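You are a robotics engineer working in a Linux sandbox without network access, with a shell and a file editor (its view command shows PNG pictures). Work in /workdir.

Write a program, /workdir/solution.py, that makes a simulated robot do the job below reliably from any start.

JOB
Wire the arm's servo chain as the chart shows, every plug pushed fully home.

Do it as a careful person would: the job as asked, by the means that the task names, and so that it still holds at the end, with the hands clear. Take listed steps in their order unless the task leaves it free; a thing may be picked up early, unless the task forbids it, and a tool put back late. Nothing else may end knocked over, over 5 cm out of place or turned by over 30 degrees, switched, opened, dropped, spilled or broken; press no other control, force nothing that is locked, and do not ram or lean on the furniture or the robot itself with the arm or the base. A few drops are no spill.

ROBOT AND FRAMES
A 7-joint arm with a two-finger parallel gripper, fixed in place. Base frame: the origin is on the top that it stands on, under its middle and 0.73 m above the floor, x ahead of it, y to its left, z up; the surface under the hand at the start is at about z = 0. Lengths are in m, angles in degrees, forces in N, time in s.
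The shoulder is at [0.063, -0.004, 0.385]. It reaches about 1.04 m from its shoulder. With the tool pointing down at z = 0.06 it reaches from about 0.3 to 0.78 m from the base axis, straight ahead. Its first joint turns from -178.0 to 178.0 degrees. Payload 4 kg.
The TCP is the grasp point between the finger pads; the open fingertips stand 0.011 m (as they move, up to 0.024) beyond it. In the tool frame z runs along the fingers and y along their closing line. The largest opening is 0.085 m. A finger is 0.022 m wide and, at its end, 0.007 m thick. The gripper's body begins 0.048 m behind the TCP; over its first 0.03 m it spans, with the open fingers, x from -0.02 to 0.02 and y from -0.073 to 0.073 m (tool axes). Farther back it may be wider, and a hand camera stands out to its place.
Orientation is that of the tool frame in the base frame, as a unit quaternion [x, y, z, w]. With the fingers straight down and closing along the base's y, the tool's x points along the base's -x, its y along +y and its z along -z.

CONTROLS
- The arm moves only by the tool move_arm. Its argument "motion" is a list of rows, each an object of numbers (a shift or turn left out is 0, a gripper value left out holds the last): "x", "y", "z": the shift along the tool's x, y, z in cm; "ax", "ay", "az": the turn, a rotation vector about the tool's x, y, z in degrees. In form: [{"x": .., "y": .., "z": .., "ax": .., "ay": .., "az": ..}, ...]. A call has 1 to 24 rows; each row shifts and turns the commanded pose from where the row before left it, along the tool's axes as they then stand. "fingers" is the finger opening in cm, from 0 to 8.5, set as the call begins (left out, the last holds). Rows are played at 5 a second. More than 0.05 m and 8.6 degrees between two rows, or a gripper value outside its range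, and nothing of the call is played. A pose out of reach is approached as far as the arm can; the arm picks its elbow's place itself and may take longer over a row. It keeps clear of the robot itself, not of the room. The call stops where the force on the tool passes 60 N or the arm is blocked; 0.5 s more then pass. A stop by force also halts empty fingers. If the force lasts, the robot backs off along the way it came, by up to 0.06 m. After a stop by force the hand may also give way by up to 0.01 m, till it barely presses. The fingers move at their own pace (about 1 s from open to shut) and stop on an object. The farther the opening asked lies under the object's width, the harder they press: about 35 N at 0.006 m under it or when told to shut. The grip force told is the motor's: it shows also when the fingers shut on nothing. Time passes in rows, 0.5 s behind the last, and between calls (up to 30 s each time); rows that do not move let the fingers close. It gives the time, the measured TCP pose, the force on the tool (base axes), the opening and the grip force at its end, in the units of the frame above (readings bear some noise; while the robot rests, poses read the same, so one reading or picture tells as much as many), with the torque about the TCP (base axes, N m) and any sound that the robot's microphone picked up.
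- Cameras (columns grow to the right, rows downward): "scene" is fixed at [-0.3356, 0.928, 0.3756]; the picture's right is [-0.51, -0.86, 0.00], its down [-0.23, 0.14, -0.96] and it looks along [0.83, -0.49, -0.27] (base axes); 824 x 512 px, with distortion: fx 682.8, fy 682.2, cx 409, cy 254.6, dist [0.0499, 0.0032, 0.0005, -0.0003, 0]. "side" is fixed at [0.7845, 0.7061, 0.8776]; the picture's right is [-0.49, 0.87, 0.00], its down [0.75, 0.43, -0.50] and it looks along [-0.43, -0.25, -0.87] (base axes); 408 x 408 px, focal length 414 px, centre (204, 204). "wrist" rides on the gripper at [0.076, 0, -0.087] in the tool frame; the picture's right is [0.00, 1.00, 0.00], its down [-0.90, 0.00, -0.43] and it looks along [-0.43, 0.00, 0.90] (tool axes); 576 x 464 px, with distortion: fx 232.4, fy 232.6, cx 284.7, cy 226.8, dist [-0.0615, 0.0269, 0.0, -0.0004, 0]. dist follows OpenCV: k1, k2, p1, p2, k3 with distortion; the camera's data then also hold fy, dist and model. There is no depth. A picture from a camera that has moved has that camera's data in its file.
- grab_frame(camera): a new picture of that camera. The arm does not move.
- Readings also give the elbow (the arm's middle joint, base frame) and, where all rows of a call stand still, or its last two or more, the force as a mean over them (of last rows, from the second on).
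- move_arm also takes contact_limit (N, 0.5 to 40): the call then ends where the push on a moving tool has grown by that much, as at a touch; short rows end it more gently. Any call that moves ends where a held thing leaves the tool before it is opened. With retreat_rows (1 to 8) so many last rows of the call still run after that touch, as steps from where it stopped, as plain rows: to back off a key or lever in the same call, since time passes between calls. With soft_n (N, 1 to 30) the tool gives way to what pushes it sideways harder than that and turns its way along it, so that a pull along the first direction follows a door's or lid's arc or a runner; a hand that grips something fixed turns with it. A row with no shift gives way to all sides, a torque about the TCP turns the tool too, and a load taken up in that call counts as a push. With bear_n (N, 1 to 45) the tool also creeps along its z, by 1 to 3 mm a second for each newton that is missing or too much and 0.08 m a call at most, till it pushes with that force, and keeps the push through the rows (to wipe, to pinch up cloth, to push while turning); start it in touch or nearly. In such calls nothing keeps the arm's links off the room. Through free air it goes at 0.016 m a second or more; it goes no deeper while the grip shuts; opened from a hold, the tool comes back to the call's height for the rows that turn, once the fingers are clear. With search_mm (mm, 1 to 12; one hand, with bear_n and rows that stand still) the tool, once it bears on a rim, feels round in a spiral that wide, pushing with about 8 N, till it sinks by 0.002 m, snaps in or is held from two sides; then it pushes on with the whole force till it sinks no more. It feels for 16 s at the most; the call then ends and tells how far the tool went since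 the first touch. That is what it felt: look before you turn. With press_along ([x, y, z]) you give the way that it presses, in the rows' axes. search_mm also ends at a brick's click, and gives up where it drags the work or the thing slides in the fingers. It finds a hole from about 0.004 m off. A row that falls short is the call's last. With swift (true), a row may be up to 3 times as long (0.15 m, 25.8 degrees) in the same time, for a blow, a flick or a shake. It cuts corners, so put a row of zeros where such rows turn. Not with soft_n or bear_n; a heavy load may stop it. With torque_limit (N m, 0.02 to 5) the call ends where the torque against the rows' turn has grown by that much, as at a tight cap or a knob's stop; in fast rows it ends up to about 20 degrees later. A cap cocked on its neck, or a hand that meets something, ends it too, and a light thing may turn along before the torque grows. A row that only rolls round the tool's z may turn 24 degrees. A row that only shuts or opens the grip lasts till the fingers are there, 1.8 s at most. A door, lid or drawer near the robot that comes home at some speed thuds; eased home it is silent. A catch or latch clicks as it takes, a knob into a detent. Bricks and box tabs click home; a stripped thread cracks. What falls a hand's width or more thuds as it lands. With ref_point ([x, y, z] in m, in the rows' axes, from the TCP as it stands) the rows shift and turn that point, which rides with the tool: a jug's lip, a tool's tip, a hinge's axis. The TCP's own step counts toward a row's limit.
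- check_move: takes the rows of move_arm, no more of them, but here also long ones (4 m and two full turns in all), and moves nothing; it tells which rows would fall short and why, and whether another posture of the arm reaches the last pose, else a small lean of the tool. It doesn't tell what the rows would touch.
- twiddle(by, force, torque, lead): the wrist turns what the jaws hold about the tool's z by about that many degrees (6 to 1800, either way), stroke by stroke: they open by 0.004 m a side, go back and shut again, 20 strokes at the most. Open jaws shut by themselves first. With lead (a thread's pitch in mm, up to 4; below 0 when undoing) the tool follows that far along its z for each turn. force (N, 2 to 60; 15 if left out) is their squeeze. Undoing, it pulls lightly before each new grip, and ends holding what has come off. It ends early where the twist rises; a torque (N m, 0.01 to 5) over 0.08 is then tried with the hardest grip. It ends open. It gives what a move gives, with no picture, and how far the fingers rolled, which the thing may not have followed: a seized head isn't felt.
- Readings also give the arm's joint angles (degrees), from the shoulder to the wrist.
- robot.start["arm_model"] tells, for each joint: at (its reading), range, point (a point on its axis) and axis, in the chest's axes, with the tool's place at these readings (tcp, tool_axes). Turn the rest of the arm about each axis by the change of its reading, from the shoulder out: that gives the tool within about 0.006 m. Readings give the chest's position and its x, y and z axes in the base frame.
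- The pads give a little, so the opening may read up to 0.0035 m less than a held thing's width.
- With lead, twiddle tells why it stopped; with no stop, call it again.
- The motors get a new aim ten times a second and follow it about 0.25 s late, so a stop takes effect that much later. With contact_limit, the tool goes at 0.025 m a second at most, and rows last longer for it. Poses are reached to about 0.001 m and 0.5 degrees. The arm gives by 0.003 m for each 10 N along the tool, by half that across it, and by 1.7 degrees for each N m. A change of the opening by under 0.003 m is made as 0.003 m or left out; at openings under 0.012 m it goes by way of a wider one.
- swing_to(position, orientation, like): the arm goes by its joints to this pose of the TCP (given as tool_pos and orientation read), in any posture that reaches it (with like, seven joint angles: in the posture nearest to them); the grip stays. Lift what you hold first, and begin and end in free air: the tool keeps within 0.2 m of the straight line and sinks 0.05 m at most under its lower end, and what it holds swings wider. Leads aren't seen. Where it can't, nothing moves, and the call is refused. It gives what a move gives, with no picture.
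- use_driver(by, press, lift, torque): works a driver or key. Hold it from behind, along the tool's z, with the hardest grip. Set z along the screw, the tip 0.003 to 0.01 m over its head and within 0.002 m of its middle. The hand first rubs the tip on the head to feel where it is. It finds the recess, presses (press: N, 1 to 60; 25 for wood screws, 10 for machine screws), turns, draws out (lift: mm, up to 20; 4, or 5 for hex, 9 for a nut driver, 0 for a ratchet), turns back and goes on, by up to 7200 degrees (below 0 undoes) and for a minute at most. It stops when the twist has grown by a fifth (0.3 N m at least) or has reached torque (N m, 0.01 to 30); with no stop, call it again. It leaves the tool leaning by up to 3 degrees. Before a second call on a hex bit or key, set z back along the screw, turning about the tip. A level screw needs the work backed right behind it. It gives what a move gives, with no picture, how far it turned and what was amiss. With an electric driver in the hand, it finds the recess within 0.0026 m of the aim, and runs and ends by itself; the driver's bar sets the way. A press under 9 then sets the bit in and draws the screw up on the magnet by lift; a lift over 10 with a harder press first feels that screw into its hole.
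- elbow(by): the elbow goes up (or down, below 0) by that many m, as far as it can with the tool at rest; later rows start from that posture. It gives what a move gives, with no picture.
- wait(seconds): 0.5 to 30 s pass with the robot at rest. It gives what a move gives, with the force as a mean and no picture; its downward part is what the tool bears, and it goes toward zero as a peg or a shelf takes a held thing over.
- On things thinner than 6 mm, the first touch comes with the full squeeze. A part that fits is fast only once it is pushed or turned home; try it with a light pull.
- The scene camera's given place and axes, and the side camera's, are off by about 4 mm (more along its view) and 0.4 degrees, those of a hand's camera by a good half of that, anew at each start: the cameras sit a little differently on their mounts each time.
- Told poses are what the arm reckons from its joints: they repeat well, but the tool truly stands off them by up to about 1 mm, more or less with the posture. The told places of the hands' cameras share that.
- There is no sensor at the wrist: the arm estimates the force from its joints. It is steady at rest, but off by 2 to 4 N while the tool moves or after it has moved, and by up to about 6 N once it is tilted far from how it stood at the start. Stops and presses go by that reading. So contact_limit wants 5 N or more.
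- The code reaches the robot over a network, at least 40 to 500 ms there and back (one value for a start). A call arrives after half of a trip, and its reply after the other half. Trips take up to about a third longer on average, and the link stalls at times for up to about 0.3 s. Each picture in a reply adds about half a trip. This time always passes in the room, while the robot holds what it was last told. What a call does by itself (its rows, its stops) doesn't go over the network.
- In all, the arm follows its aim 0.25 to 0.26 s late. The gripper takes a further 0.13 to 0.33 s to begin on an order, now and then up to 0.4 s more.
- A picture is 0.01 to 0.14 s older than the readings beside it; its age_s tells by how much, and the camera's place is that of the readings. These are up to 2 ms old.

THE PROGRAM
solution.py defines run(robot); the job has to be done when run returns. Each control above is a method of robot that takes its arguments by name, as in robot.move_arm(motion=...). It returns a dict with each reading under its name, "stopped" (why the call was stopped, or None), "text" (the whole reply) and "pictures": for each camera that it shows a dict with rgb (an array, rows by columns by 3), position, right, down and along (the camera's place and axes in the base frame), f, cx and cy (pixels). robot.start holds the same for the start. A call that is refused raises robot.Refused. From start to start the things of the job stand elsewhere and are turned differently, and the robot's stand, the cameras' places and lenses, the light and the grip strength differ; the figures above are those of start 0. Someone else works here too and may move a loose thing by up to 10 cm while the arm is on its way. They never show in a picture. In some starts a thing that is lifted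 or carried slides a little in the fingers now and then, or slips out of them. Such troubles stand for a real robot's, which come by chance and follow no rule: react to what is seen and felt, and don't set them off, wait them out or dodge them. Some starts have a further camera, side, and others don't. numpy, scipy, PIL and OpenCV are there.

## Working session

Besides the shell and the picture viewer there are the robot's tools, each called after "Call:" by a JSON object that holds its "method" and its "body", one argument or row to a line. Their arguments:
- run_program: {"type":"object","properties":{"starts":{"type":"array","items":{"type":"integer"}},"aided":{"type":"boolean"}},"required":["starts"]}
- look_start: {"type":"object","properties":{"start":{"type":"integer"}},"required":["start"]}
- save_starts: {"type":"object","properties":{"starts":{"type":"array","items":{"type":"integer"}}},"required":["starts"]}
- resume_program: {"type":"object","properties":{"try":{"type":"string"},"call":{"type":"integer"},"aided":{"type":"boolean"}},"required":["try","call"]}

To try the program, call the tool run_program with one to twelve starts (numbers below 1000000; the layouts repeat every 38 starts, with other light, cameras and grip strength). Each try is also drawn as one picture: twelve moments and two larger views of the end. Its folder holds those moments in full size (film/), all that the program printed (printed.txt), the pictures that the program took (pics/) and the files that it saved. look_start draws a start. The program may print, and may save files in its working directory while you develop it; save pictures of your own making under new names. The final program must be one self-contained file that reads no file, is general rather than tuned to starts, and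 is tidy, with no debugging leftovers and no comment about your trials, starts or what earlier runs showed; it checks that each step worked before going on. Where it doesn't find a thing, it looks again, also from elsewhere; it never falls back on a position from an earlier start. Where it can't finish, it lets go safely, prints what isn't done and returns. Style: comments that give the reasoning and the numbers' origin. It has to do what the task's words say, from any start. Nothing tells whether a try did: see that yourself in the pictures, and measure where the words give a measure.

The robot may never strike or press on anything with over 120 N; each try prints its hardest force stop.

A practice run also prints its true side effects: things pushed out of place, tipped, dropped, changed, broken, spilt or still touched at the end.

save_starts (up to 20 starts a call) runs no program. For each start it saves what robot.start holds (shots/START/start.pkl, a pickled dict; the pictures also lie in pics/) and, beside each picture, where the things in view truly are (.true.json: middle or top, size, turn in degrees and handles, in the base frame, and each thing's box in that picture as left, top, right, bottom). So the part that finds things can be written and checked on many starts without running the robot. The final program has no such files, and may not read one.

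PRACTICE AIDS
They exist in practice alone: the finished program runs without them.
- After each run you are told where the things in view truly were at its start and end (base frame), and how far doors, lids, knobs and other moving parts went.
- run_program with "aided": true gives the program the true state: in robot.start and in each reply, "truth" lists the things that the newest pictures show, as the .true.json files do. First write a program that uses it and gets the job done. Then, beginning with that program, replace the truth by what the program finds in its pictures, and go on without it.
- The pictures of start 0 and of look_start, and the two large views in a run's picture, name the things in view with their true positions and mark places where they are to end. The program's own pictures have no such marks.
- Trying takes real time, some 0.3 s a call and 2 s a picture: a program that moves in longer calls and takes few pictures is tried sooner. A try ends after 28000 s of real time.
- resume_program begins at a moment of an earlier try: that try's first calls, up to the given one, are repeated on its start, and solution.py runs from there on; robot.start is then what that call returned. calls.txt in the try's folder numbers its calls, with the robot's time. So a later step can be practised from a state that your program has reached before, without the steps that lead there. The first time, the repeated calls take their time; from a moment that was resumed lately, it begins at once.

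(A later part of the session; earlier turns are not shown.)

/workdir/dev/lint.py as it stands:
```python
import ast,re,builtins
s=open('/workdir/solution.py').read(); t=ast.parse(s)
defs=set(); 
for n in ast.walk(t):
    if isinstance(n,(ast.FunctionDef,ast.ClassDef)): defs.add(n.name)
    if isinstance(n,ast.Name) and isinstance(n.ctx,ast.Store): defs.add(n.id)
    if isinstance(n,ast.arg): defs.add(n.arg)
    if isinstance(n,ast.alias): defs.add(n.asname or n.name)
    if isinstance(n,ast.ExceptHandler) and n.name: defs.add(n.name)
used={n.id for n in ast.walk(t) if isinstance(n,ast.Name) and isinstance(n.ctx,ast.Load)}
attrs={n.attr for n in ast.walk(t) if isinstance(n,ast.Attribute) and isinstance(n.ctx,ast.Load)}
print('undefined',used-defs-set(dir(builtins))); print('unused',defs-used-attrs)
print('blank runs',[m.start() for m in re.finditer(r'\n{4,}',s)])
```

View /workdir/m.png

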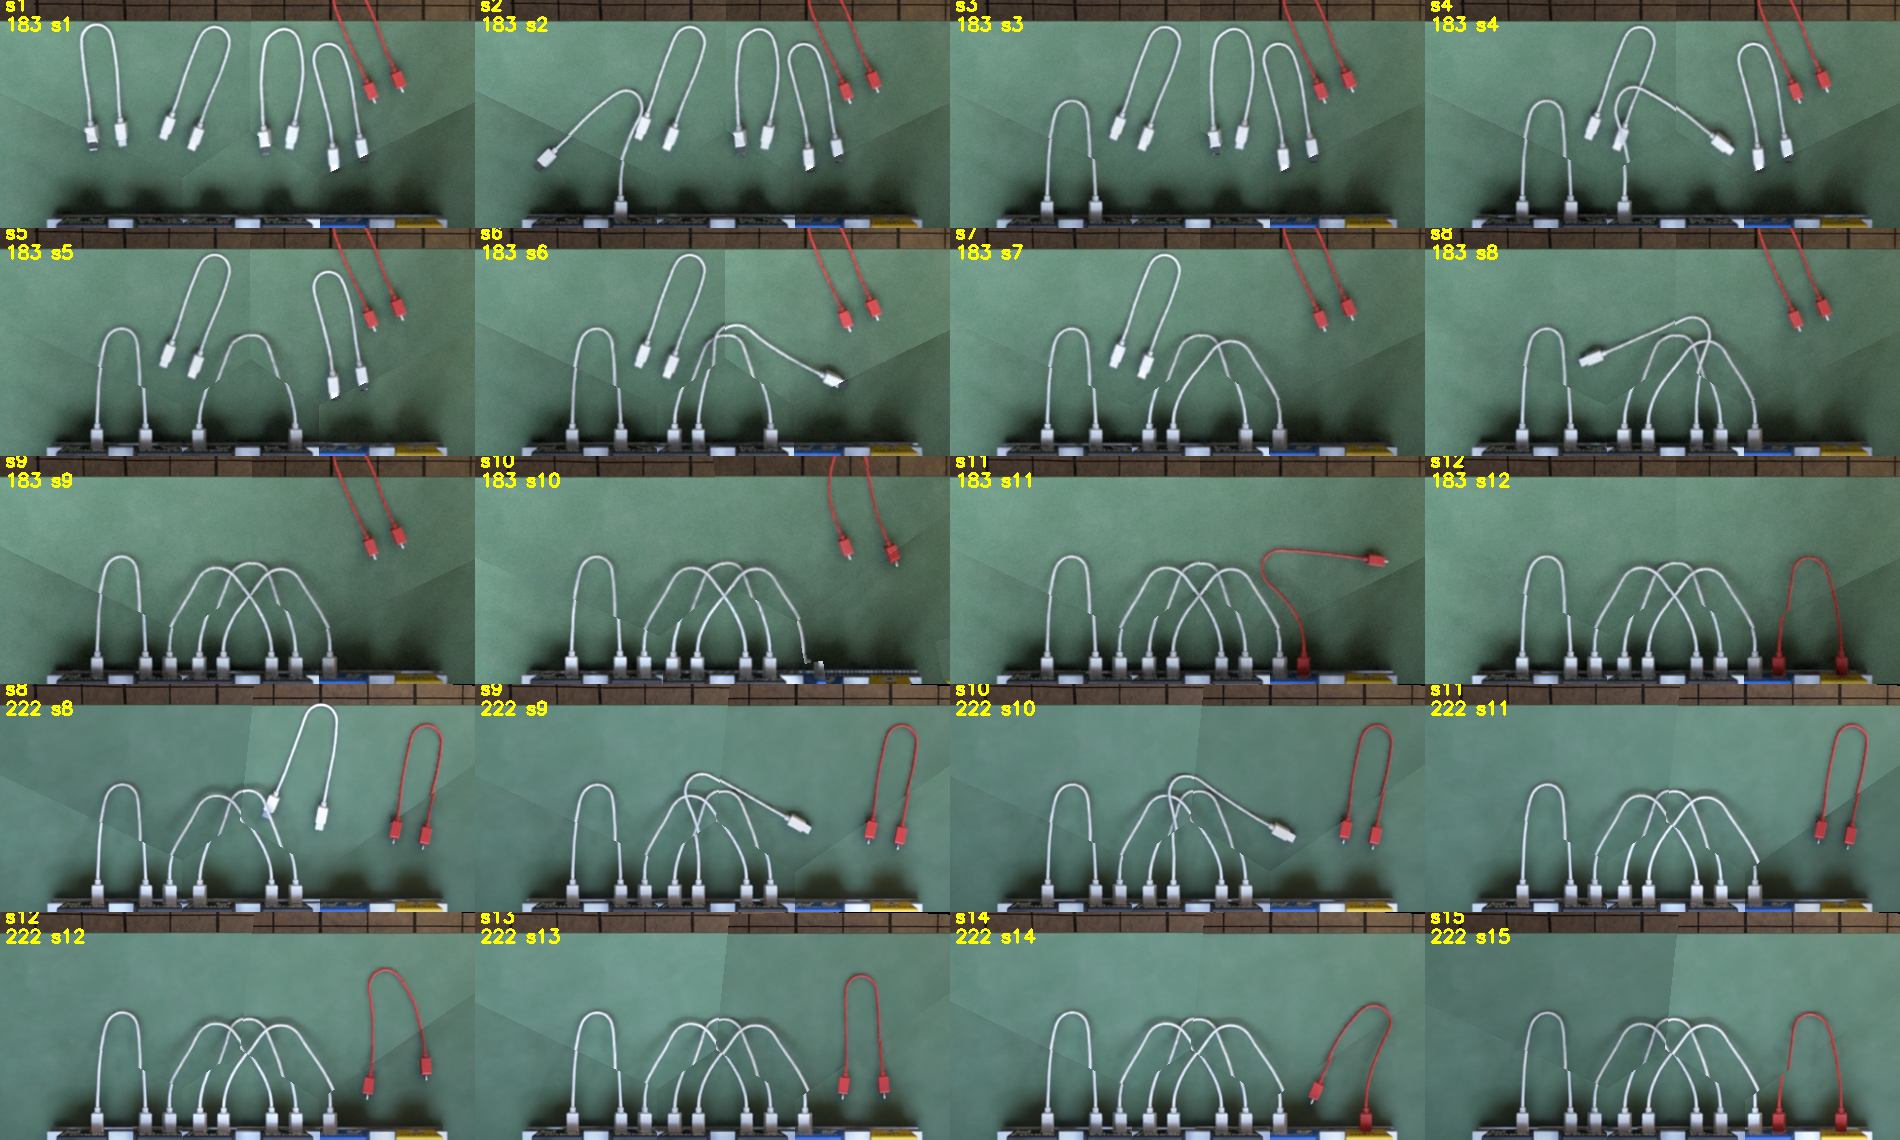

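Call:
{"method": "run_program", "body": {
  "starts": [193,158,197,161,162,163,165,170,171,175,177,178]
}}

```text
start 193: the program ran to its end; ended at 990 s after 451 calls; force stops 0; side effects: none; picture: runs/048_start193/film.png
truly, at the start (base frame, m): power lead middle [0.697, -0.078, 0.003]; power plug middle [0.592, -0.067, 0.008], turned 71.0 degrees; power plug middle [0.607, -0.022, 0.008], turned 71.0 degrees; bus lead middle [0.675, 0.035, 0.003]; bus plug middle [0.572, 0.063, 0.008], turned 62.0 degrees; bus plug middle [0.594, 0.105, 0.008], turned 62.0 degrees; bus lead middle [0.569, 0.157, 0.003]; bus plug middle [0.462, 0.16, 0.008], turned 75.0 degrees; bus plug middle [0.474, 0.206, 0.008], turned 75.0 degrees; bus lead middle [0.578, 0.354, 0.003]; bus plug middle [0.497, 0.284, 0.008], turned 118.0 degrees; bus plug middle [0.474, 0.326, 0.008], turned 118.0 degrees; bus lead middle [0.599, 0.431, 0.003]; bus plug middle [0.496, 0.4, 0.008], turned 93.0 degrees; bus plug middle [0.493, 0.448, 0.008], turned 93.0 degrees; target cube middle [0.557, -0.29, 0.016], turned 87.0 degrees
truly, at the end (base frame, m): power lead middle [0.527, -0.051, 0.022]; power plug middle [0.427, -0.095, 0.042], turned 90.0 degrees; power plug middle [0.427, -0.007, 0.042], turned 90.0 degrees; bus lead middle [0.519, 0.115, 0.022]; bus plug middle [0.425, 0.027, 0.042], turned 90.0 degrees; bus plug middle [0.425, 0.203, 0.042], turned 90.0 degrees; bus lead middle [0.524, 0.169, 0.022]; bus plug middle [0.425, 0.101, 0.042], turned 90.0 degrees; bus plug middle [0.426, 0.237, 0.042], turned 90.0 degrees; bus lead middle [0.521, 0.221, 0.024]; bus plug middle [0.425, 0.135, 0.042], turned 90.0 degrees; bus plug middle [0.425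, 0.305, 0.042], turned 90.0 degrees; bus lead middle [0.528, 0.374, 0.022]; bus plug middle [0.425, 0.339, 0.042], turned 90.0 degrees; bus plug middle [0.426, 0.407, 0.042], turned 90.0 degrees; target cube middle [0.381, -0.29, 0.016], turned 105.0 degrees
The chain is wired, all plugs home.

start 158: the program ran to its end; ended at 894 s after 411 calls; force stops 0; side effects: none; picture: runs/048_start158/film.png
truly, at the start (base frame, m): power lead middle [0.627, 0.515, 0.003]; power plug middle [0.647, 0.411, 0.008], turned 178.0 degrees; power plug middle [0.599, 0.413, 0.008], turned 178.0 degrees; bus lead middle [0.465, 0.505, 0.003]; bus plug middle [0.457, 0.398, 0.008], turned 163.0 degrees; bus plug middle [0.411, 0.412, 0.008], turned 163.0 degrees; bus lead middle [0.322, 0.479, 0.003]; bus plug middle [0.358, 0.378, 0.008], turned -174.0 degrees; bus plug middle [0.31, 0.373, 0.008], turned -173.0 degrees; bus lead middle [0.203, 0.516, 0.003]; bus plug middle [0.247, 0.418, 0.008], turned -169.0 degrees; bus plug middle [0.199, 0.408, 0.008], turned -169.0 degrees; bus lead middle [0.128, 0.572, 0.003]; bus plug middle [0.152, 0.467, 0.008], turned -180.0 degrees; bus plug middle [0.104, 0.467, 0.008], turned -180.0 degrees; wiring chart middle [0.367, 0.095, 0.133], turned -172.0 degrees
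truly, at the end (base frame, m): power lead middle [0.551, 0.427, 0.022]; power plug middle [0.595, 0.327, 0.042], turned -180.0 degrees; power plug middle [0.507, 0.327, 0.042], turned -180.0 degrees; bus lead middle [0.384, 0.421, 0.025]; bus plug middle [0.473, 0.326, 0.042], turned -179.0 degrees; bus plug middle [0.297, 0.325, 0.042], turned -180.0 degrees; bus lead middle [0.331, 0.424, 0.022]; bus plug middle [0.399, 0.325, 0.042], turned -180.0 degrees; bus plug middle [0.263, 0.325, 0.042], turned 180.0 degrees; bus lead middle [0.28, 0.421, 0.024]; bus plug middle [0.365, 0.325, 0.042], turned -180.0 degrees; bus plug middle [0.195, 0.325, 0.042], turned -180.0 degrees; bus lead middle [0.127, 0.428, 0.022]; bus plug middle [0.161, 0.325, 0.042], turned -180.0 degrees; bus plug middle [0.093, 0.325, 0.042], turned -180.0 degrees; target cube middle [0.79, 0.281, 0.016], turned -165.0 degrees
The chain is wired, all plugs home.

start 197: the program ran to its end; ended at 884 s after 430 calls; force stops 0; side effects: none; picture: runs/048_start197/film.png
truly, at the start (base frame, m): power lead middle [0.654, 0.007, 0.003]; power plug middle [0.548, 0.006, 0.008], turned 77.0 degrees; power plug middle [0.559, 0.053, 0.008], turned 77.0 degrees; bus lead middle [0.613, 0.148, 0.003]; bus plug middle [0.508, 0.128, 0.008], turned 88.0 degrees; bus plug middle [0.51, 0.176, 0.008], turned 88.0 degrees; bus lead middle [0.584, 0.242, 0.003]; bus plug middle [0.478, 0.26, 0.008], turned 67.0 degrees; bus plug middle [0.496, 0.304, 0.008], turned 67.0 degrees; bus lead middle [0.601, 0.411, 0.003]; bus plug middle [0.494, 0.411, 0.008], turned 77.0 degrees; bus plug middle [0.505, 0.458, 0.008], turned 77.0 degrees; bus lead middle [0.574, 0.568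, 0.003]; bus plug middle [0.467, 0.554, 0.008], turned 85.0 degrees; bus plug middle [0.472, 0.601, 0.008], turned 85.0 degrees; wiring chart middle [0.207, 0.335, 0.133], turned 94.0 degrees
truly, at the end (base frame, m): power lead middle [0.527, 0.049, 0.022]; power plug middle [0.427, 0.005, 0.042], turned 90.0 degrees; power plug middle [0.427, 0.093, 0.042], turned 90.0 degrees; bus lead middle [0.52, 0.216, 0.025]; bus plug middle [0.425, 0.127, 0.042], turned 90.0 degrees; bus plug middle [0.425, 0.303, 0.042], turned 90.0 degrees; bus lead middle [0.524, 0.269, 0.022]; bus plug middle [0.425, 0.201, 0.042], turned 90.0 degrees; bus plug middle [0.425, 0.337, 0.042], turned 90.0 degrees; bus lead middle [0.521, 0.319, 0.024]; bus plug middle [0.425, 0.235, 0.042], turned 90.0 degrees; bus plug middle [0.425, 0.405, 0.042], turned 90.0 degrees; bus lead middle [0.528, 0.473, 0.022]; bus plug middle [0.425, 0.439, 0.042], turned 90.0 degrees; bus plug middle [0.426, 0.507, 0.042], turned 90.0 degrees; target cube middle [0.381, -0.19, 0.016], turned 105.0 degrees
The chain is wired, all plugs home.

start 161: the program ran to its end; ended at 971 s after 411 calls; force stops 0; side effects: none; picture: runs/048_start161/film.png
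truly, at the start (base frame, m): power lead middle [0.6, 0.594, 0.003]; power plug middle [0.61, 0.489, 0.008], turned 172.0 degrees; power plug middle [0.563, 0.495, 0.008], turned 173.0 degrees; bus lead middle [0.475, 0.516, 0.003]; bus plug middle [0.485, 0.409, 0.008], turned 173.0 degrees; bus plug middle [0.437, 0.415, 0.008], turned 173.0 degrees; bus lead middle [0.382, 0.507, 0.003]; bus plug middle [0.368, 0.4, 0.008], turned 160.0 degrees; bus plug middle [0.323, 0.417, 0.008], turned 160.0 degrees; bus lead middle [0.15, 0.536, 0.003]; bus plug middle [0.199, 0.441, 0.008], turned -166.0 degrees; bus plug middle [0.152, 0.429, 0.008], turned -166.0 degrees; bus lead middle [-0.013, 0.516, 0.003]; bus plug middle [0.067, 0.444, 0.008], turned -145.0 degrees; bus plug middle [0.027, 0.417, 0.008], turned -145.0 degrees; wiring chart middle [0.367, 0.1, 0.133], turned -171.0 degrees
truly, at the end (base frame, m): power lead middle [0.55, 0.427, 0.022]; power plug middle [0.595, 0.328, 0.042], turned -180.0 degrees; power plug middle [0.507, 0.327, 0.042], turned -180.0 degrees; bus lead middle [0.384, 0.42, 0.026]; bus plug middle [0.473, 0.326, 0.042], turned -180.0 degrees; bus plug middle [0.297, 0.326, 0.042], turned -180.0 degrees; bus lead middle [0.331, 0.424, 0.022]; bus plug middle [0.399, 0.326, 0.042], turned -180.0 degrees; bus plug middle [0.263, 0.326, 0.042], turned -180.0 degrees; bus lead middle [0.28, 0.421, 0.024]; bus plug middle [0.365, 0.326, 0.042], turned -180.0 degrees; bus plug middle [0.195, 0.326, 0.042], turned -180.0 degrees; bus lead middle [0.127, 0.428, 0.022]; bus plug middle [0.161, 0.326, 0.042], turned -180.0 degrees; bus plug middle [0.093, 0.326, 0.042], turned -180.0 degrees; wiring chart middle [0.367, 0.1, 0.133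], turned -171.0 degrees
The chain is wired, all plugs home.

start 162: the program ran to its end; ended at 933 s after 432 calls; force stops 0; side effects: none; picture: runs/048_start162/film.png
truly, at the start (base frame, m): power lead middle [0.632, 0.017, 0.003]; power plug middle [0.526, 0.026, 0.008], turned 72.0 degrees; power plug middle [0.542, 0.072, 0.008], turned 72.0 degrees; bus lead middle [0.645, 0.099, 0.003]; bus plug middle [0.545, 0.137, 0.008], turned 56.0 degrees; bus plug middle [0.571, 0.177, 0.008], turned 56.0 degrees; bus lead middle [0.608, 0.25, 0.003]; bus plug middle [0.504, 0.28, 0.008], turned 61.0 degrees; bus plug middle [0.528, 0.322, 0.008], turned 61.0 degrees; bus lead middle [0.613, 0.425, 0.003]; bus plug middle [0.512, 0.389, 0.008], turned 97.0 degrees; bus plug middle [0.506, 0.436, 0.008], turned 97.0 degrees; bus lead middle [0.563, 0.551, 0.003]; bus plug middle [0.456, 0.539, 0.008], turned 83.0 degrees; bus plug middle [0.462, 0.587, 0.008], turned 83.0 degrees; wiring chart middle [0.233, 0.185, 0.133], turned 93.0 degrees
truly, at the end (base frame, m): power lead middle [0.527, 0.049, 0.022]; power plug middle [0.427, 0.005, 0.042], turned 90.0 degrees; power plug middle [0.427, 0.093, 0.042], turned 90.0 degrees; bus lead middle [0.519, 0.215, 0.022]; bus plug middle [0.425, 0.127, 0.042], turned 90.0 degrees; bus plug middle [0.425, 0.303, 0.042], turned 90.0 degrees; bus lead middle [0.524, 0.27, 0.022]; bus plug middle [0.425, 0.201, 0.042], turned 90.0 degrees; bus plug middle [0.425, 0.337, 0.042], turned 90.0 degrees; bus lead middle [0.521, 0.32, 0.025]; bus plug middle [0.425, 0.235, 0.042], turned 90.0 degrees; bus plug middle [0.425, 0.405, 0.042], turned 90.0 degrees; bus lead middle [0.528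, 0.473, 0.022]; bus plug middle [0.425, 0.439, 0.042], turned 90.0 degrees; bus plug middle [0.425, 0.507, 0.042], turned 90.0 degrees; wiring chart middle [0.233, 0.185, 0.133], turned 93.0 degrees
Looking again: the fingers did not close on the lead alone.
The chain is wired, all plugs home.

start 163: the program ran to its end; ended at 917 s after 411 calls; force stops 0; side effects: none; picture: runs/048_start163/film.png
truly, at the start (base frame, m): power lead middle [0.691, 0.072, 0.003]; power plug middle [0.598, 0.021, 0.008], turned 106.0 degrees; power plug middle [0.585, 0.067, 0.008], turned 106.0 degrees; bus lead middle [0.589, 0.166, 0.003]; bus plug middle [0.487, 0.132, 0.008], turned 95.0 degrees; bus plug middle [0.482, 0.18, 0.008], turned 96.0 degrees; bus lead middle [0.642, 0.299, 0.003]; bus plug middle [0.536, 0.287, 0.008], turned 84.0 degrees; bus plug middle [0.541, 0.335, 0.008], turned 84.0 degrees; bus lead middle [0.645, 0.433, 0.003]; bus plug middle [0.551, 0.383, 0.008], turned 105.0 degrees; bus plug middle [0.538, 0.429, 0.008], turned 105.0 degrees; bus lead middle [0.637, 0.529, 0.003]; bus plug middle [0.532, 0.505, 0.008], turned 90.0 degrees; bus plug middle [0.532, 0.553, 0.008], turned 90.0 degrees; wiring chart middle [0.227, 0.296, 0.133], turned 86.0 degrees
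truly, at the end (base frame, m): power lead middle [0.527, 0.048, 0.023]; power plug middle [0.427, 0.005, 0.042], turned 90.0 degrees; power plug middle [0.427, 0.093, 0.042], turned 89.0 degrees; bus lead middle [0.52, 0.215, 0.025]; bus plug middle [0.426, 0.127, 0.042], turned 90.0 degrees; bus plug middle [0.426, 0.303, 0.042], turned 90.0 degrees; bus lead middle [0.524, 0.27, 0.022]; bus plug middle [0.426, 0.201, 0.042], turned 90.0 degrees; bus plug middle [0.425, 0.337, 0.042], turned 90.0 degrees; bus lead middle [0.521, 0.319, 0.024]; bus plug middle [0.425, 0.235, 0.042], turned 90.0 degrees; bus plug middle [0.426, 0.405, 0.042], turned 89.0 degrees; bus lead middle [0.528, 0.472, 0.023]; bus plug middle [0.425, 0.439, 0.042], turned 90.0 degrees; bus plug middle [0.426, 0.507, 0.042], turned 90.0 degrees; target cube middle [0.381, -0.19, 0.016], turned 105.0 degrees
The chain is wired, all plugs home.

start 165: the program ran to its end; ended at 906 s after 432 calls; force stops 0; side effects: none; picture: runs/048_start165/film.png
truly, at the start (base frame, m): power lead middle [0.6, 0.014, 0.003]; power plug middle [0.495, 0.026, 0.008], turned 71.0 degrees; power plug middle [0.511, 0.071, 0.008], turned 71.0 degrees; bus lead middle [0.593, 0.13, 0.003]; bus plug middle [0.487, 0.11, 0.008], turned 88.0 degrees; bus plug middle [0.489, 0.158, 0.008], turned 88.0 degrees; bus lead middle [0.599, 0.295, 0.003]; bus plug middle [0.492, 0.284, 0.008], turned 83.0 degrees; bus plug middle [0.498, 0.332, 0.008], turned 83.0 degrees; bus lead middle [0.645, 0.404, 0.003]; bus plug middle [0.541, 0.377, 0.008], turned 91.0 degrees; bus plug middle [0.54, 0.425, 0.008], turned 91.0 degrees; bus lead middle [0.663, 0.574, 0.003]; bus plug middle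 [0.57, 0.52, 0.008], turned 107.0 degrees; bus plug middle [0.556, 0.566, 0.008], turned 107.0 degrees; wiring chart middle [0.242, 0.164, 0.133], turned 86.0 degrees
truly, at the end (base frame, m): power lead middle [0.527, 0.048, 0.022]; power plug middle [0.427, 0.005, 0.042], turned 90.0 degrees; power plug middle [0.427, 0.093, 0.042], turned 88.0 degrees; bus lead middle [0.52, 0.215, 0.025]; bus plug middle [0.426, 0.127, 0.042], turned 90.0 degrees; bus plug middle [0.426, 0.303, 0.042], turned 89.0 degrees; bus lead middle [0.524, 0.268, 0.022]; bus plug middle [0.426, 0.201, 0.042], turned 89.0 degrees; bus plug middle [0.425, 0.337, 0.042], turned 90.0 degrees; bus lead middle [0.521, 0.319, 0.024]; bus plug middle [0.426, 0.235, 0.042], turned 90.0 degrees; bus plug middle [0.426, 0.405, 0.042], turned 89.0 degrees; bus lead middle [0.528, 0.472, 0.022]; bus plug middle [0.425, 0.439, 0.042], turned 90.0 degrees; bus plug middle [0.426, 0.507, 0.042], turned 90.0 degrees; wiring chart middle [0.242, 0.164, 0.133], turned 86.0 degrees
The chain is wired, all plugs home.

start 170: the program ran to its end; ended at 830 s after 411 calls; force stops 0; side effects: none; picture: runs/048_start170/film.png
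truly, at the start (base frame, m): power lead middle [0.549, 0.519, 0.003]; power plug middle [0.599, 0.426, 0.008], turned -165.0 degrees; power plug middle [0.553, 0.413, 0.008], turned -165.0 degrees; bus lead middle [0.454, 0.557, 0.003]; bus plug middle [0.503, 0.453, 0.008], turned -160.0 degrees; bus plug middle [0.45, 0.457, 0.008], turned -167.0 degrees; bus lead middle [0.338, 0.504, 0.003]; bus plug middle [0.383, 0.405, 0.008], turned -165.0 degrees; bus plug middle [0.346, 0.4, 0.008], turned -164.0 degrees; bus lead middle [0.25, 0.476, 0.003]; bus plug middle [0.257, 0.369, 0.008], turned 171.0 degrees; bus plug middle [0.21, 0.377, 0.008], turned 171.0 degrees; bus lead middle [0.06, 0.496, 0.003]; bus plug middle [0.088, 0.392, 0.008], turned -178.0 degrees; bus plug middle [0.04, 0.39, 0.008], turned -178.0 degrees; thumb nut middle [-0.135, 0.535, 0.006], turned -180.0 degrees
truly, at the end (base frame, m): power lead middle [0.551, 0.427, 0.022]; power plug middle [0.595, 0.328, 0.042], turned 180.0 degrees; power plug middle [0.507, 0.328, 0.042], turned 180.0 degrees; bus lead middle [0.385, 0.42, 0.024]; bus plug middle [0.473, 0.326, 0.042], turned -180.0 degrees; bus plug middle [0.297, 0.326, 0.042], turned 180.0 degrees; bus lead middle [0.34, 0.422, 0.02]; bus plug middle [0.399, 0.326, 0.042], turned 180.0 degrees; bus plug middle [0.263, 0.326, 0.042], turned 180.0 degrees; bus lead middle [0.281, 0.421, 0.024]; bus plug middle [0.365, 0.326, 0.042], turned -180.0 degrees; bus plug middle [0.195, 0.326, 0.042], turned 180.0 degrees; bus lead middle [0.127, 0.428, 0.022]; bus plug middle [0.161, 0.326, 0.042], turned -180.0 degrees; bus plug middle [0.093, 0.325, 0.042], turned 180.0 degrees; wiring chart middle [0.358, 0.124, 0.133], turned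 172.0 degrees
The chain is wired, all plugs home.

start 171: the program ran to its end; ended at 874 s after 410 calls; force stops 0; side effects: none; picture: runs/048_start171/film.png
truly, at the start (base frame, m): power lead middle [0.647, -0.065, 0.003]; power plug middle [0.543, -0.083, 0.008], turned 86.0 degrees; power plug middle [0.546, -0.035, 0.008], turned 86.0 degrees; bus lead middle [0.635, 0.061, 0.003]; bus plug middle [0.531, 0.088, 0.008], turned 63.0 degrees; bus plug middle [0.553, 0.13, 0.008], turned 63.0 degrees; bus lead middle [0.581, 0.252, 0.003]; bus plug middle [0.484, 0.206, 0.008], turned 103.0 degrees; bus plug middle [0.473, 0.253, 0.008], turned 103.0 degrees; bus lead middle [0.666, 0.371, 0.003]; bus plug middle [0.59, 0.295, 0.008], turned 122.0 degrees; bus plug middle [0.565, 0.335, 0.008], turned 123.0 degrees; bus lead middle [0.572, 0.391, 0.003]; bus plug middle [0.47, 0.349, 0.008], turned 90.0 degrees; bus plug middle [0.47, 0.397, 0.008], turned 91.0 degrees; wiring chart middle [0.235, 0.282, 0.133], turned 93.0 degrees
truly, at the end (base frame, m): power lead middle [0.527, -0.001, 0.022]; power plug middle [0.427, -0.045, 0.042], turned 90.0 degrees; power plug middle [0.427, 0.043, 0.042], turned 89.0 degrees; bus lead middle [0.52, 0.165, 0.024]; bus plug middle [0.425, 0.077, 0.042], turned 90.0 degrees; bus plug middle [0.426, 0.253, 0.042], turned 89.0 degrees; bus lead middle [0.524, 0.218, 0.022]; bus plug middle [0.426, 0.151, 0.042], turned 90.0 degrees; bus plug middle [0.425, 0.287, 0.042], turned 90.0 degrees; bus lead middle [0.521, 0.269, 0.025]; bus plug middle [0.425, 0.185, 0.042], turned 90.0 degrees; bus plug middle [0.426, 0.355, 0.042], turned 89.0 degrees; bus lead middle [0.526, 0.436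, 0.023]; bus plug middle [0.425, 0.389, 0.042], turned 90.0 degrees; bus plug middle [0.425, 0.457, 0.042], turned 90.0 degrees; target cube middle [0.381, -0.24, 0.016], turned 105.0 degrees
The chain is wired, all plugs home.

start 175: the program ran to its end; ended at 856 s after 410 calls; force stops 0; side effects: none; picture: runs/048_start175/film.png
truly, at the start (base frame, m): power lead middle [0.401, -0.401, 0.003]; power plug middle [0.335, -0.319, 0.008], turned 25.0 degrees; power plug middle [0.379, -0.298, 0.008], turned 25.0 degrees; bus lead middle [0.47, -0.315, 0.003]; bus plug middle [0.398, -0.234, 0.008], turned 29.0 degrees; bus plug middle [0.441, -0.211, 0.008], turned 29.0 degrees; bus lead middle [0.593, -0.097, 0.003]; bus plug middle [0.487, -0.079, 0.008], turned 67.0 degrees; bus plug middle [0.506, -0.034, 0.008], turned 67.0 degrees; bus lead middle [0.651, -0.019, 0.003]; bus plug middle [0.55, 0.019, 0.008], turned 56.0 degrees; bus plug middle [0.577, 0.059, 0.008], turned 56.0 degrees; bus lead middle [0.697, 0.037, 0.003]; bus plug middle [0.608, 0.098, 0.008], turned 43.0 degrees; bus plug middle [0.644, 0.13, 0.008], turned 43.0 degrees
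truly, at the end (base frame, m): power lead middle [0.337, -0.268, 0.022]; power plug middle [0.235, -0.228, 0.042], turned 45.0 degrees; power plug middle [0.297, -0.166, 0.042], turned 44.0 degrees; bus lead middle [0.449, -0.145, 0.024]; bus plug middle [0.32, -0.14, 0.042], turned 45.0 degrees; bus plug middle [0.444, -0.016, 0.042], turned 44.0 degrees; bus lead middle [0.49, -0.11, 0.022]; bus plug middle [0.372, -0.088, 0.042], turned 45.0 degrees; bus plug middle [0.469, 0.008, 0.042], turned 45.0 degrees; bus lead middle [0.523, -0.072, 0.025]; bus plug middle [0.396, -0.064, 0.042], turned 45.0 degrees; bus plug middle [0.516, 0.056, 0.042], turned 44.0 degrees; bus lead middle [0.636, 0.032, 0.022]; bus plug middle [0.54, 0.08, 0.042], turned 45.0 degrees; bus plug middle [0.589, 0.128, 0.042], turned 45.0 degrees; target cube middle [0.064, -0.333, 0.016], turned 60.0 degrees
The chain is wired, all plugs home.

start 177: the program ran to its end; ended at 846 s after 411 calls; force stops 0; side effects: none; picture: runs/048_start177/film.png
truly, at the start (base frame, m): power lead middle [0.518, 0.572, 0.003]; power plug middle [0.558, 0.474, 0.008], turned -171.0 degrees; power plug middle [0.51, 0.466, 0.008], turned -172.0 degrees; bus lead middle [0.457, 0.508, 0.003]; bus plug middle [0.465, 0.401, 0.008], turned 171.0 degrees; bus plug middle [0.418, 0.409, 0.008], turned 171.0 degrees; bus lead middle [0.347, 0.509, 0.003]; bus plug middle [0.378, 0.406, 0.008], turned -176.0 degrees; bus plug middle [0.33, 0.403, 0.008], turned -176.0 degrees; bus lead middle [0.196, 0.486, 0.003]; bus plug middle [0.249, 0.392, 0.008], turned -164.0 degrees; bus plug middle [0.202, 0.379, 0.008], turned -164.0 degrees; bus lead middle [0.088, 0.5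, 0.003]; bus plug middle [0.128, 0.4, 0.008], turned -171.0 degrees; bus plug middle [0.081, 0.393, 0.008], turned -171.0 degrees; wiring chart middle [0.386, 0.102, 0.133], turned 165.0 degrees
truly, at the end (base frame, m): power lead middle [0.551, 0.427, 0.022]; power plug middle [0.595, 0.327, 0.042], turned 180.0 degrees; power plug middle [0.507, 0.327, 0.042], turned 180.0 degrees; bus lead middle [0.385, 0.42, 0.024]; bus plug middle [0.473, 0.325, 0.042], turned -180.0 degrees; bus plug middle [0.297, 0.325, 0.042], turned -180.0 degrees; bus lead middle [0.332, 0.424, 0.022]; bus plug middle [0.399, 0.325, 0.042], turned -180.0 degrees; bus plug middle [0.263, 0.325, 0.042], turned 180.0 degrees; bus lead middle [0.28, 0.421, 0.025]; bus plug middle [0.365, 0.325, 0.042], turned -180.0 degrees; bus plug middle [0.195, 0.325, 0.042], turned 180.0 degrees; bus lead middle [0.127, 0.428, 0.022]; bus plug middle [0.161, 0.325, 0.042], turned -180.0 degrees; bus plug middle [0.093, 0.325, 0.042], turned -180.0 degrees; wiring chart middle [0.386, 0.102, 0.133], turned 165.0 degrees
The chain is wired, all plugs home.

start 178: the program ran to its end; ended at 937 s after 410 calls; force stops 0; side effects: none; picture: runs/048_start178/film.png
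truly, at the start (base frame, m): power lead middle [0.637, 0.578, 0.003]; power plug middle [0.607, 0.476, 0.008], turned 151.0 degrees; power plug middle [0.565, 0.499, 0.008], turned 151.0 degrees; bus lead middle [0.416, 0.487, 0.003]; bus plug middle [0.46, 0.388, 0.008], turned -169.0 degrees; bus plug middle [0.412, 0.379, 0.008], turned -169.0 degrees; bus lead middle [0.345, 0.545, 0.003]; bus plug middle [0.374, 0.442, 0.008], turned -177.0 degrees; bus plug middle [0.326, 0.439, 0.008], turned -177.0 degrees; bus lead middle [0.204, 0.504, 0.003]; bus plug middle [0.256, 0.409, 0.008], turned -164.0 degrees; bus plug middle [0.21, 0.396, 0.008], turned -164.0 degrees; bus lead middle [0.028, 0.465, 0.003]; bus plug middle [0.056, 0.362, 0.008], turned -178.0 degrees; bus plug middle [0.008, 0.36, 0.008], turned -178.0 degrees; wiring chart middle [0.35, 0.112, 0.133], turned 173.0 degrees
truly, at the end (base frame, m): power lead middle [0.551, 0.427, 0.022]; power plug middle [0.595, 0.327, 0.042], turned -180.0 degrees; power plug middle [0.507, 0.327, 0.042], turned 180.0 degrees; bus lead middle [0.385, 0.42, 0.024]; bus plug middle [0.473, 0.326, 0.042], turned -180.0 degrees; bus plug middle [0.297, 0.326, 0.042], turned 180.0 degrees; bus lead middle [0.328, 0.424, 0.021]; bus plug middle [0.399, 0.326, 0.042], turned -180.0 degrees; bus plug middle [0.263, 0.326, 0.042], turned 180.0 degrees; bus lead middle [0.28, 0.421, 0.025]; bus plug middle [0.365, 0.326, 0.042], turned -180.0 degrees; bus plug middle [0.195, 0.326, 0.042], turned 180.0 degrees; bus lead middle [0.127, 0.428, 0.023]; bus plug middle [0.161, 0.326, 0.042], turned -180.0 degrees; bus plug middle [0.093, 0.326, 0.042], turned -180.0 degrees; target cube middle [0.79, 0.281, 0.016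], turned -165.0 degrees
The chain is wired, all plugs home.
```

```bash
cd /workdir && cmp solution.py dev/final_v33.py && echo same && wc -l solution.py && python dev/lint.py; ls
```

```text
same
1922 solution.py
undefined set()
unused {'_', '__init__', 'run'}
blank runs []
dev
m.png
m1.png
mk.sh
pics
runs
shots
solution.py
src
start0
tr.sh
v
```

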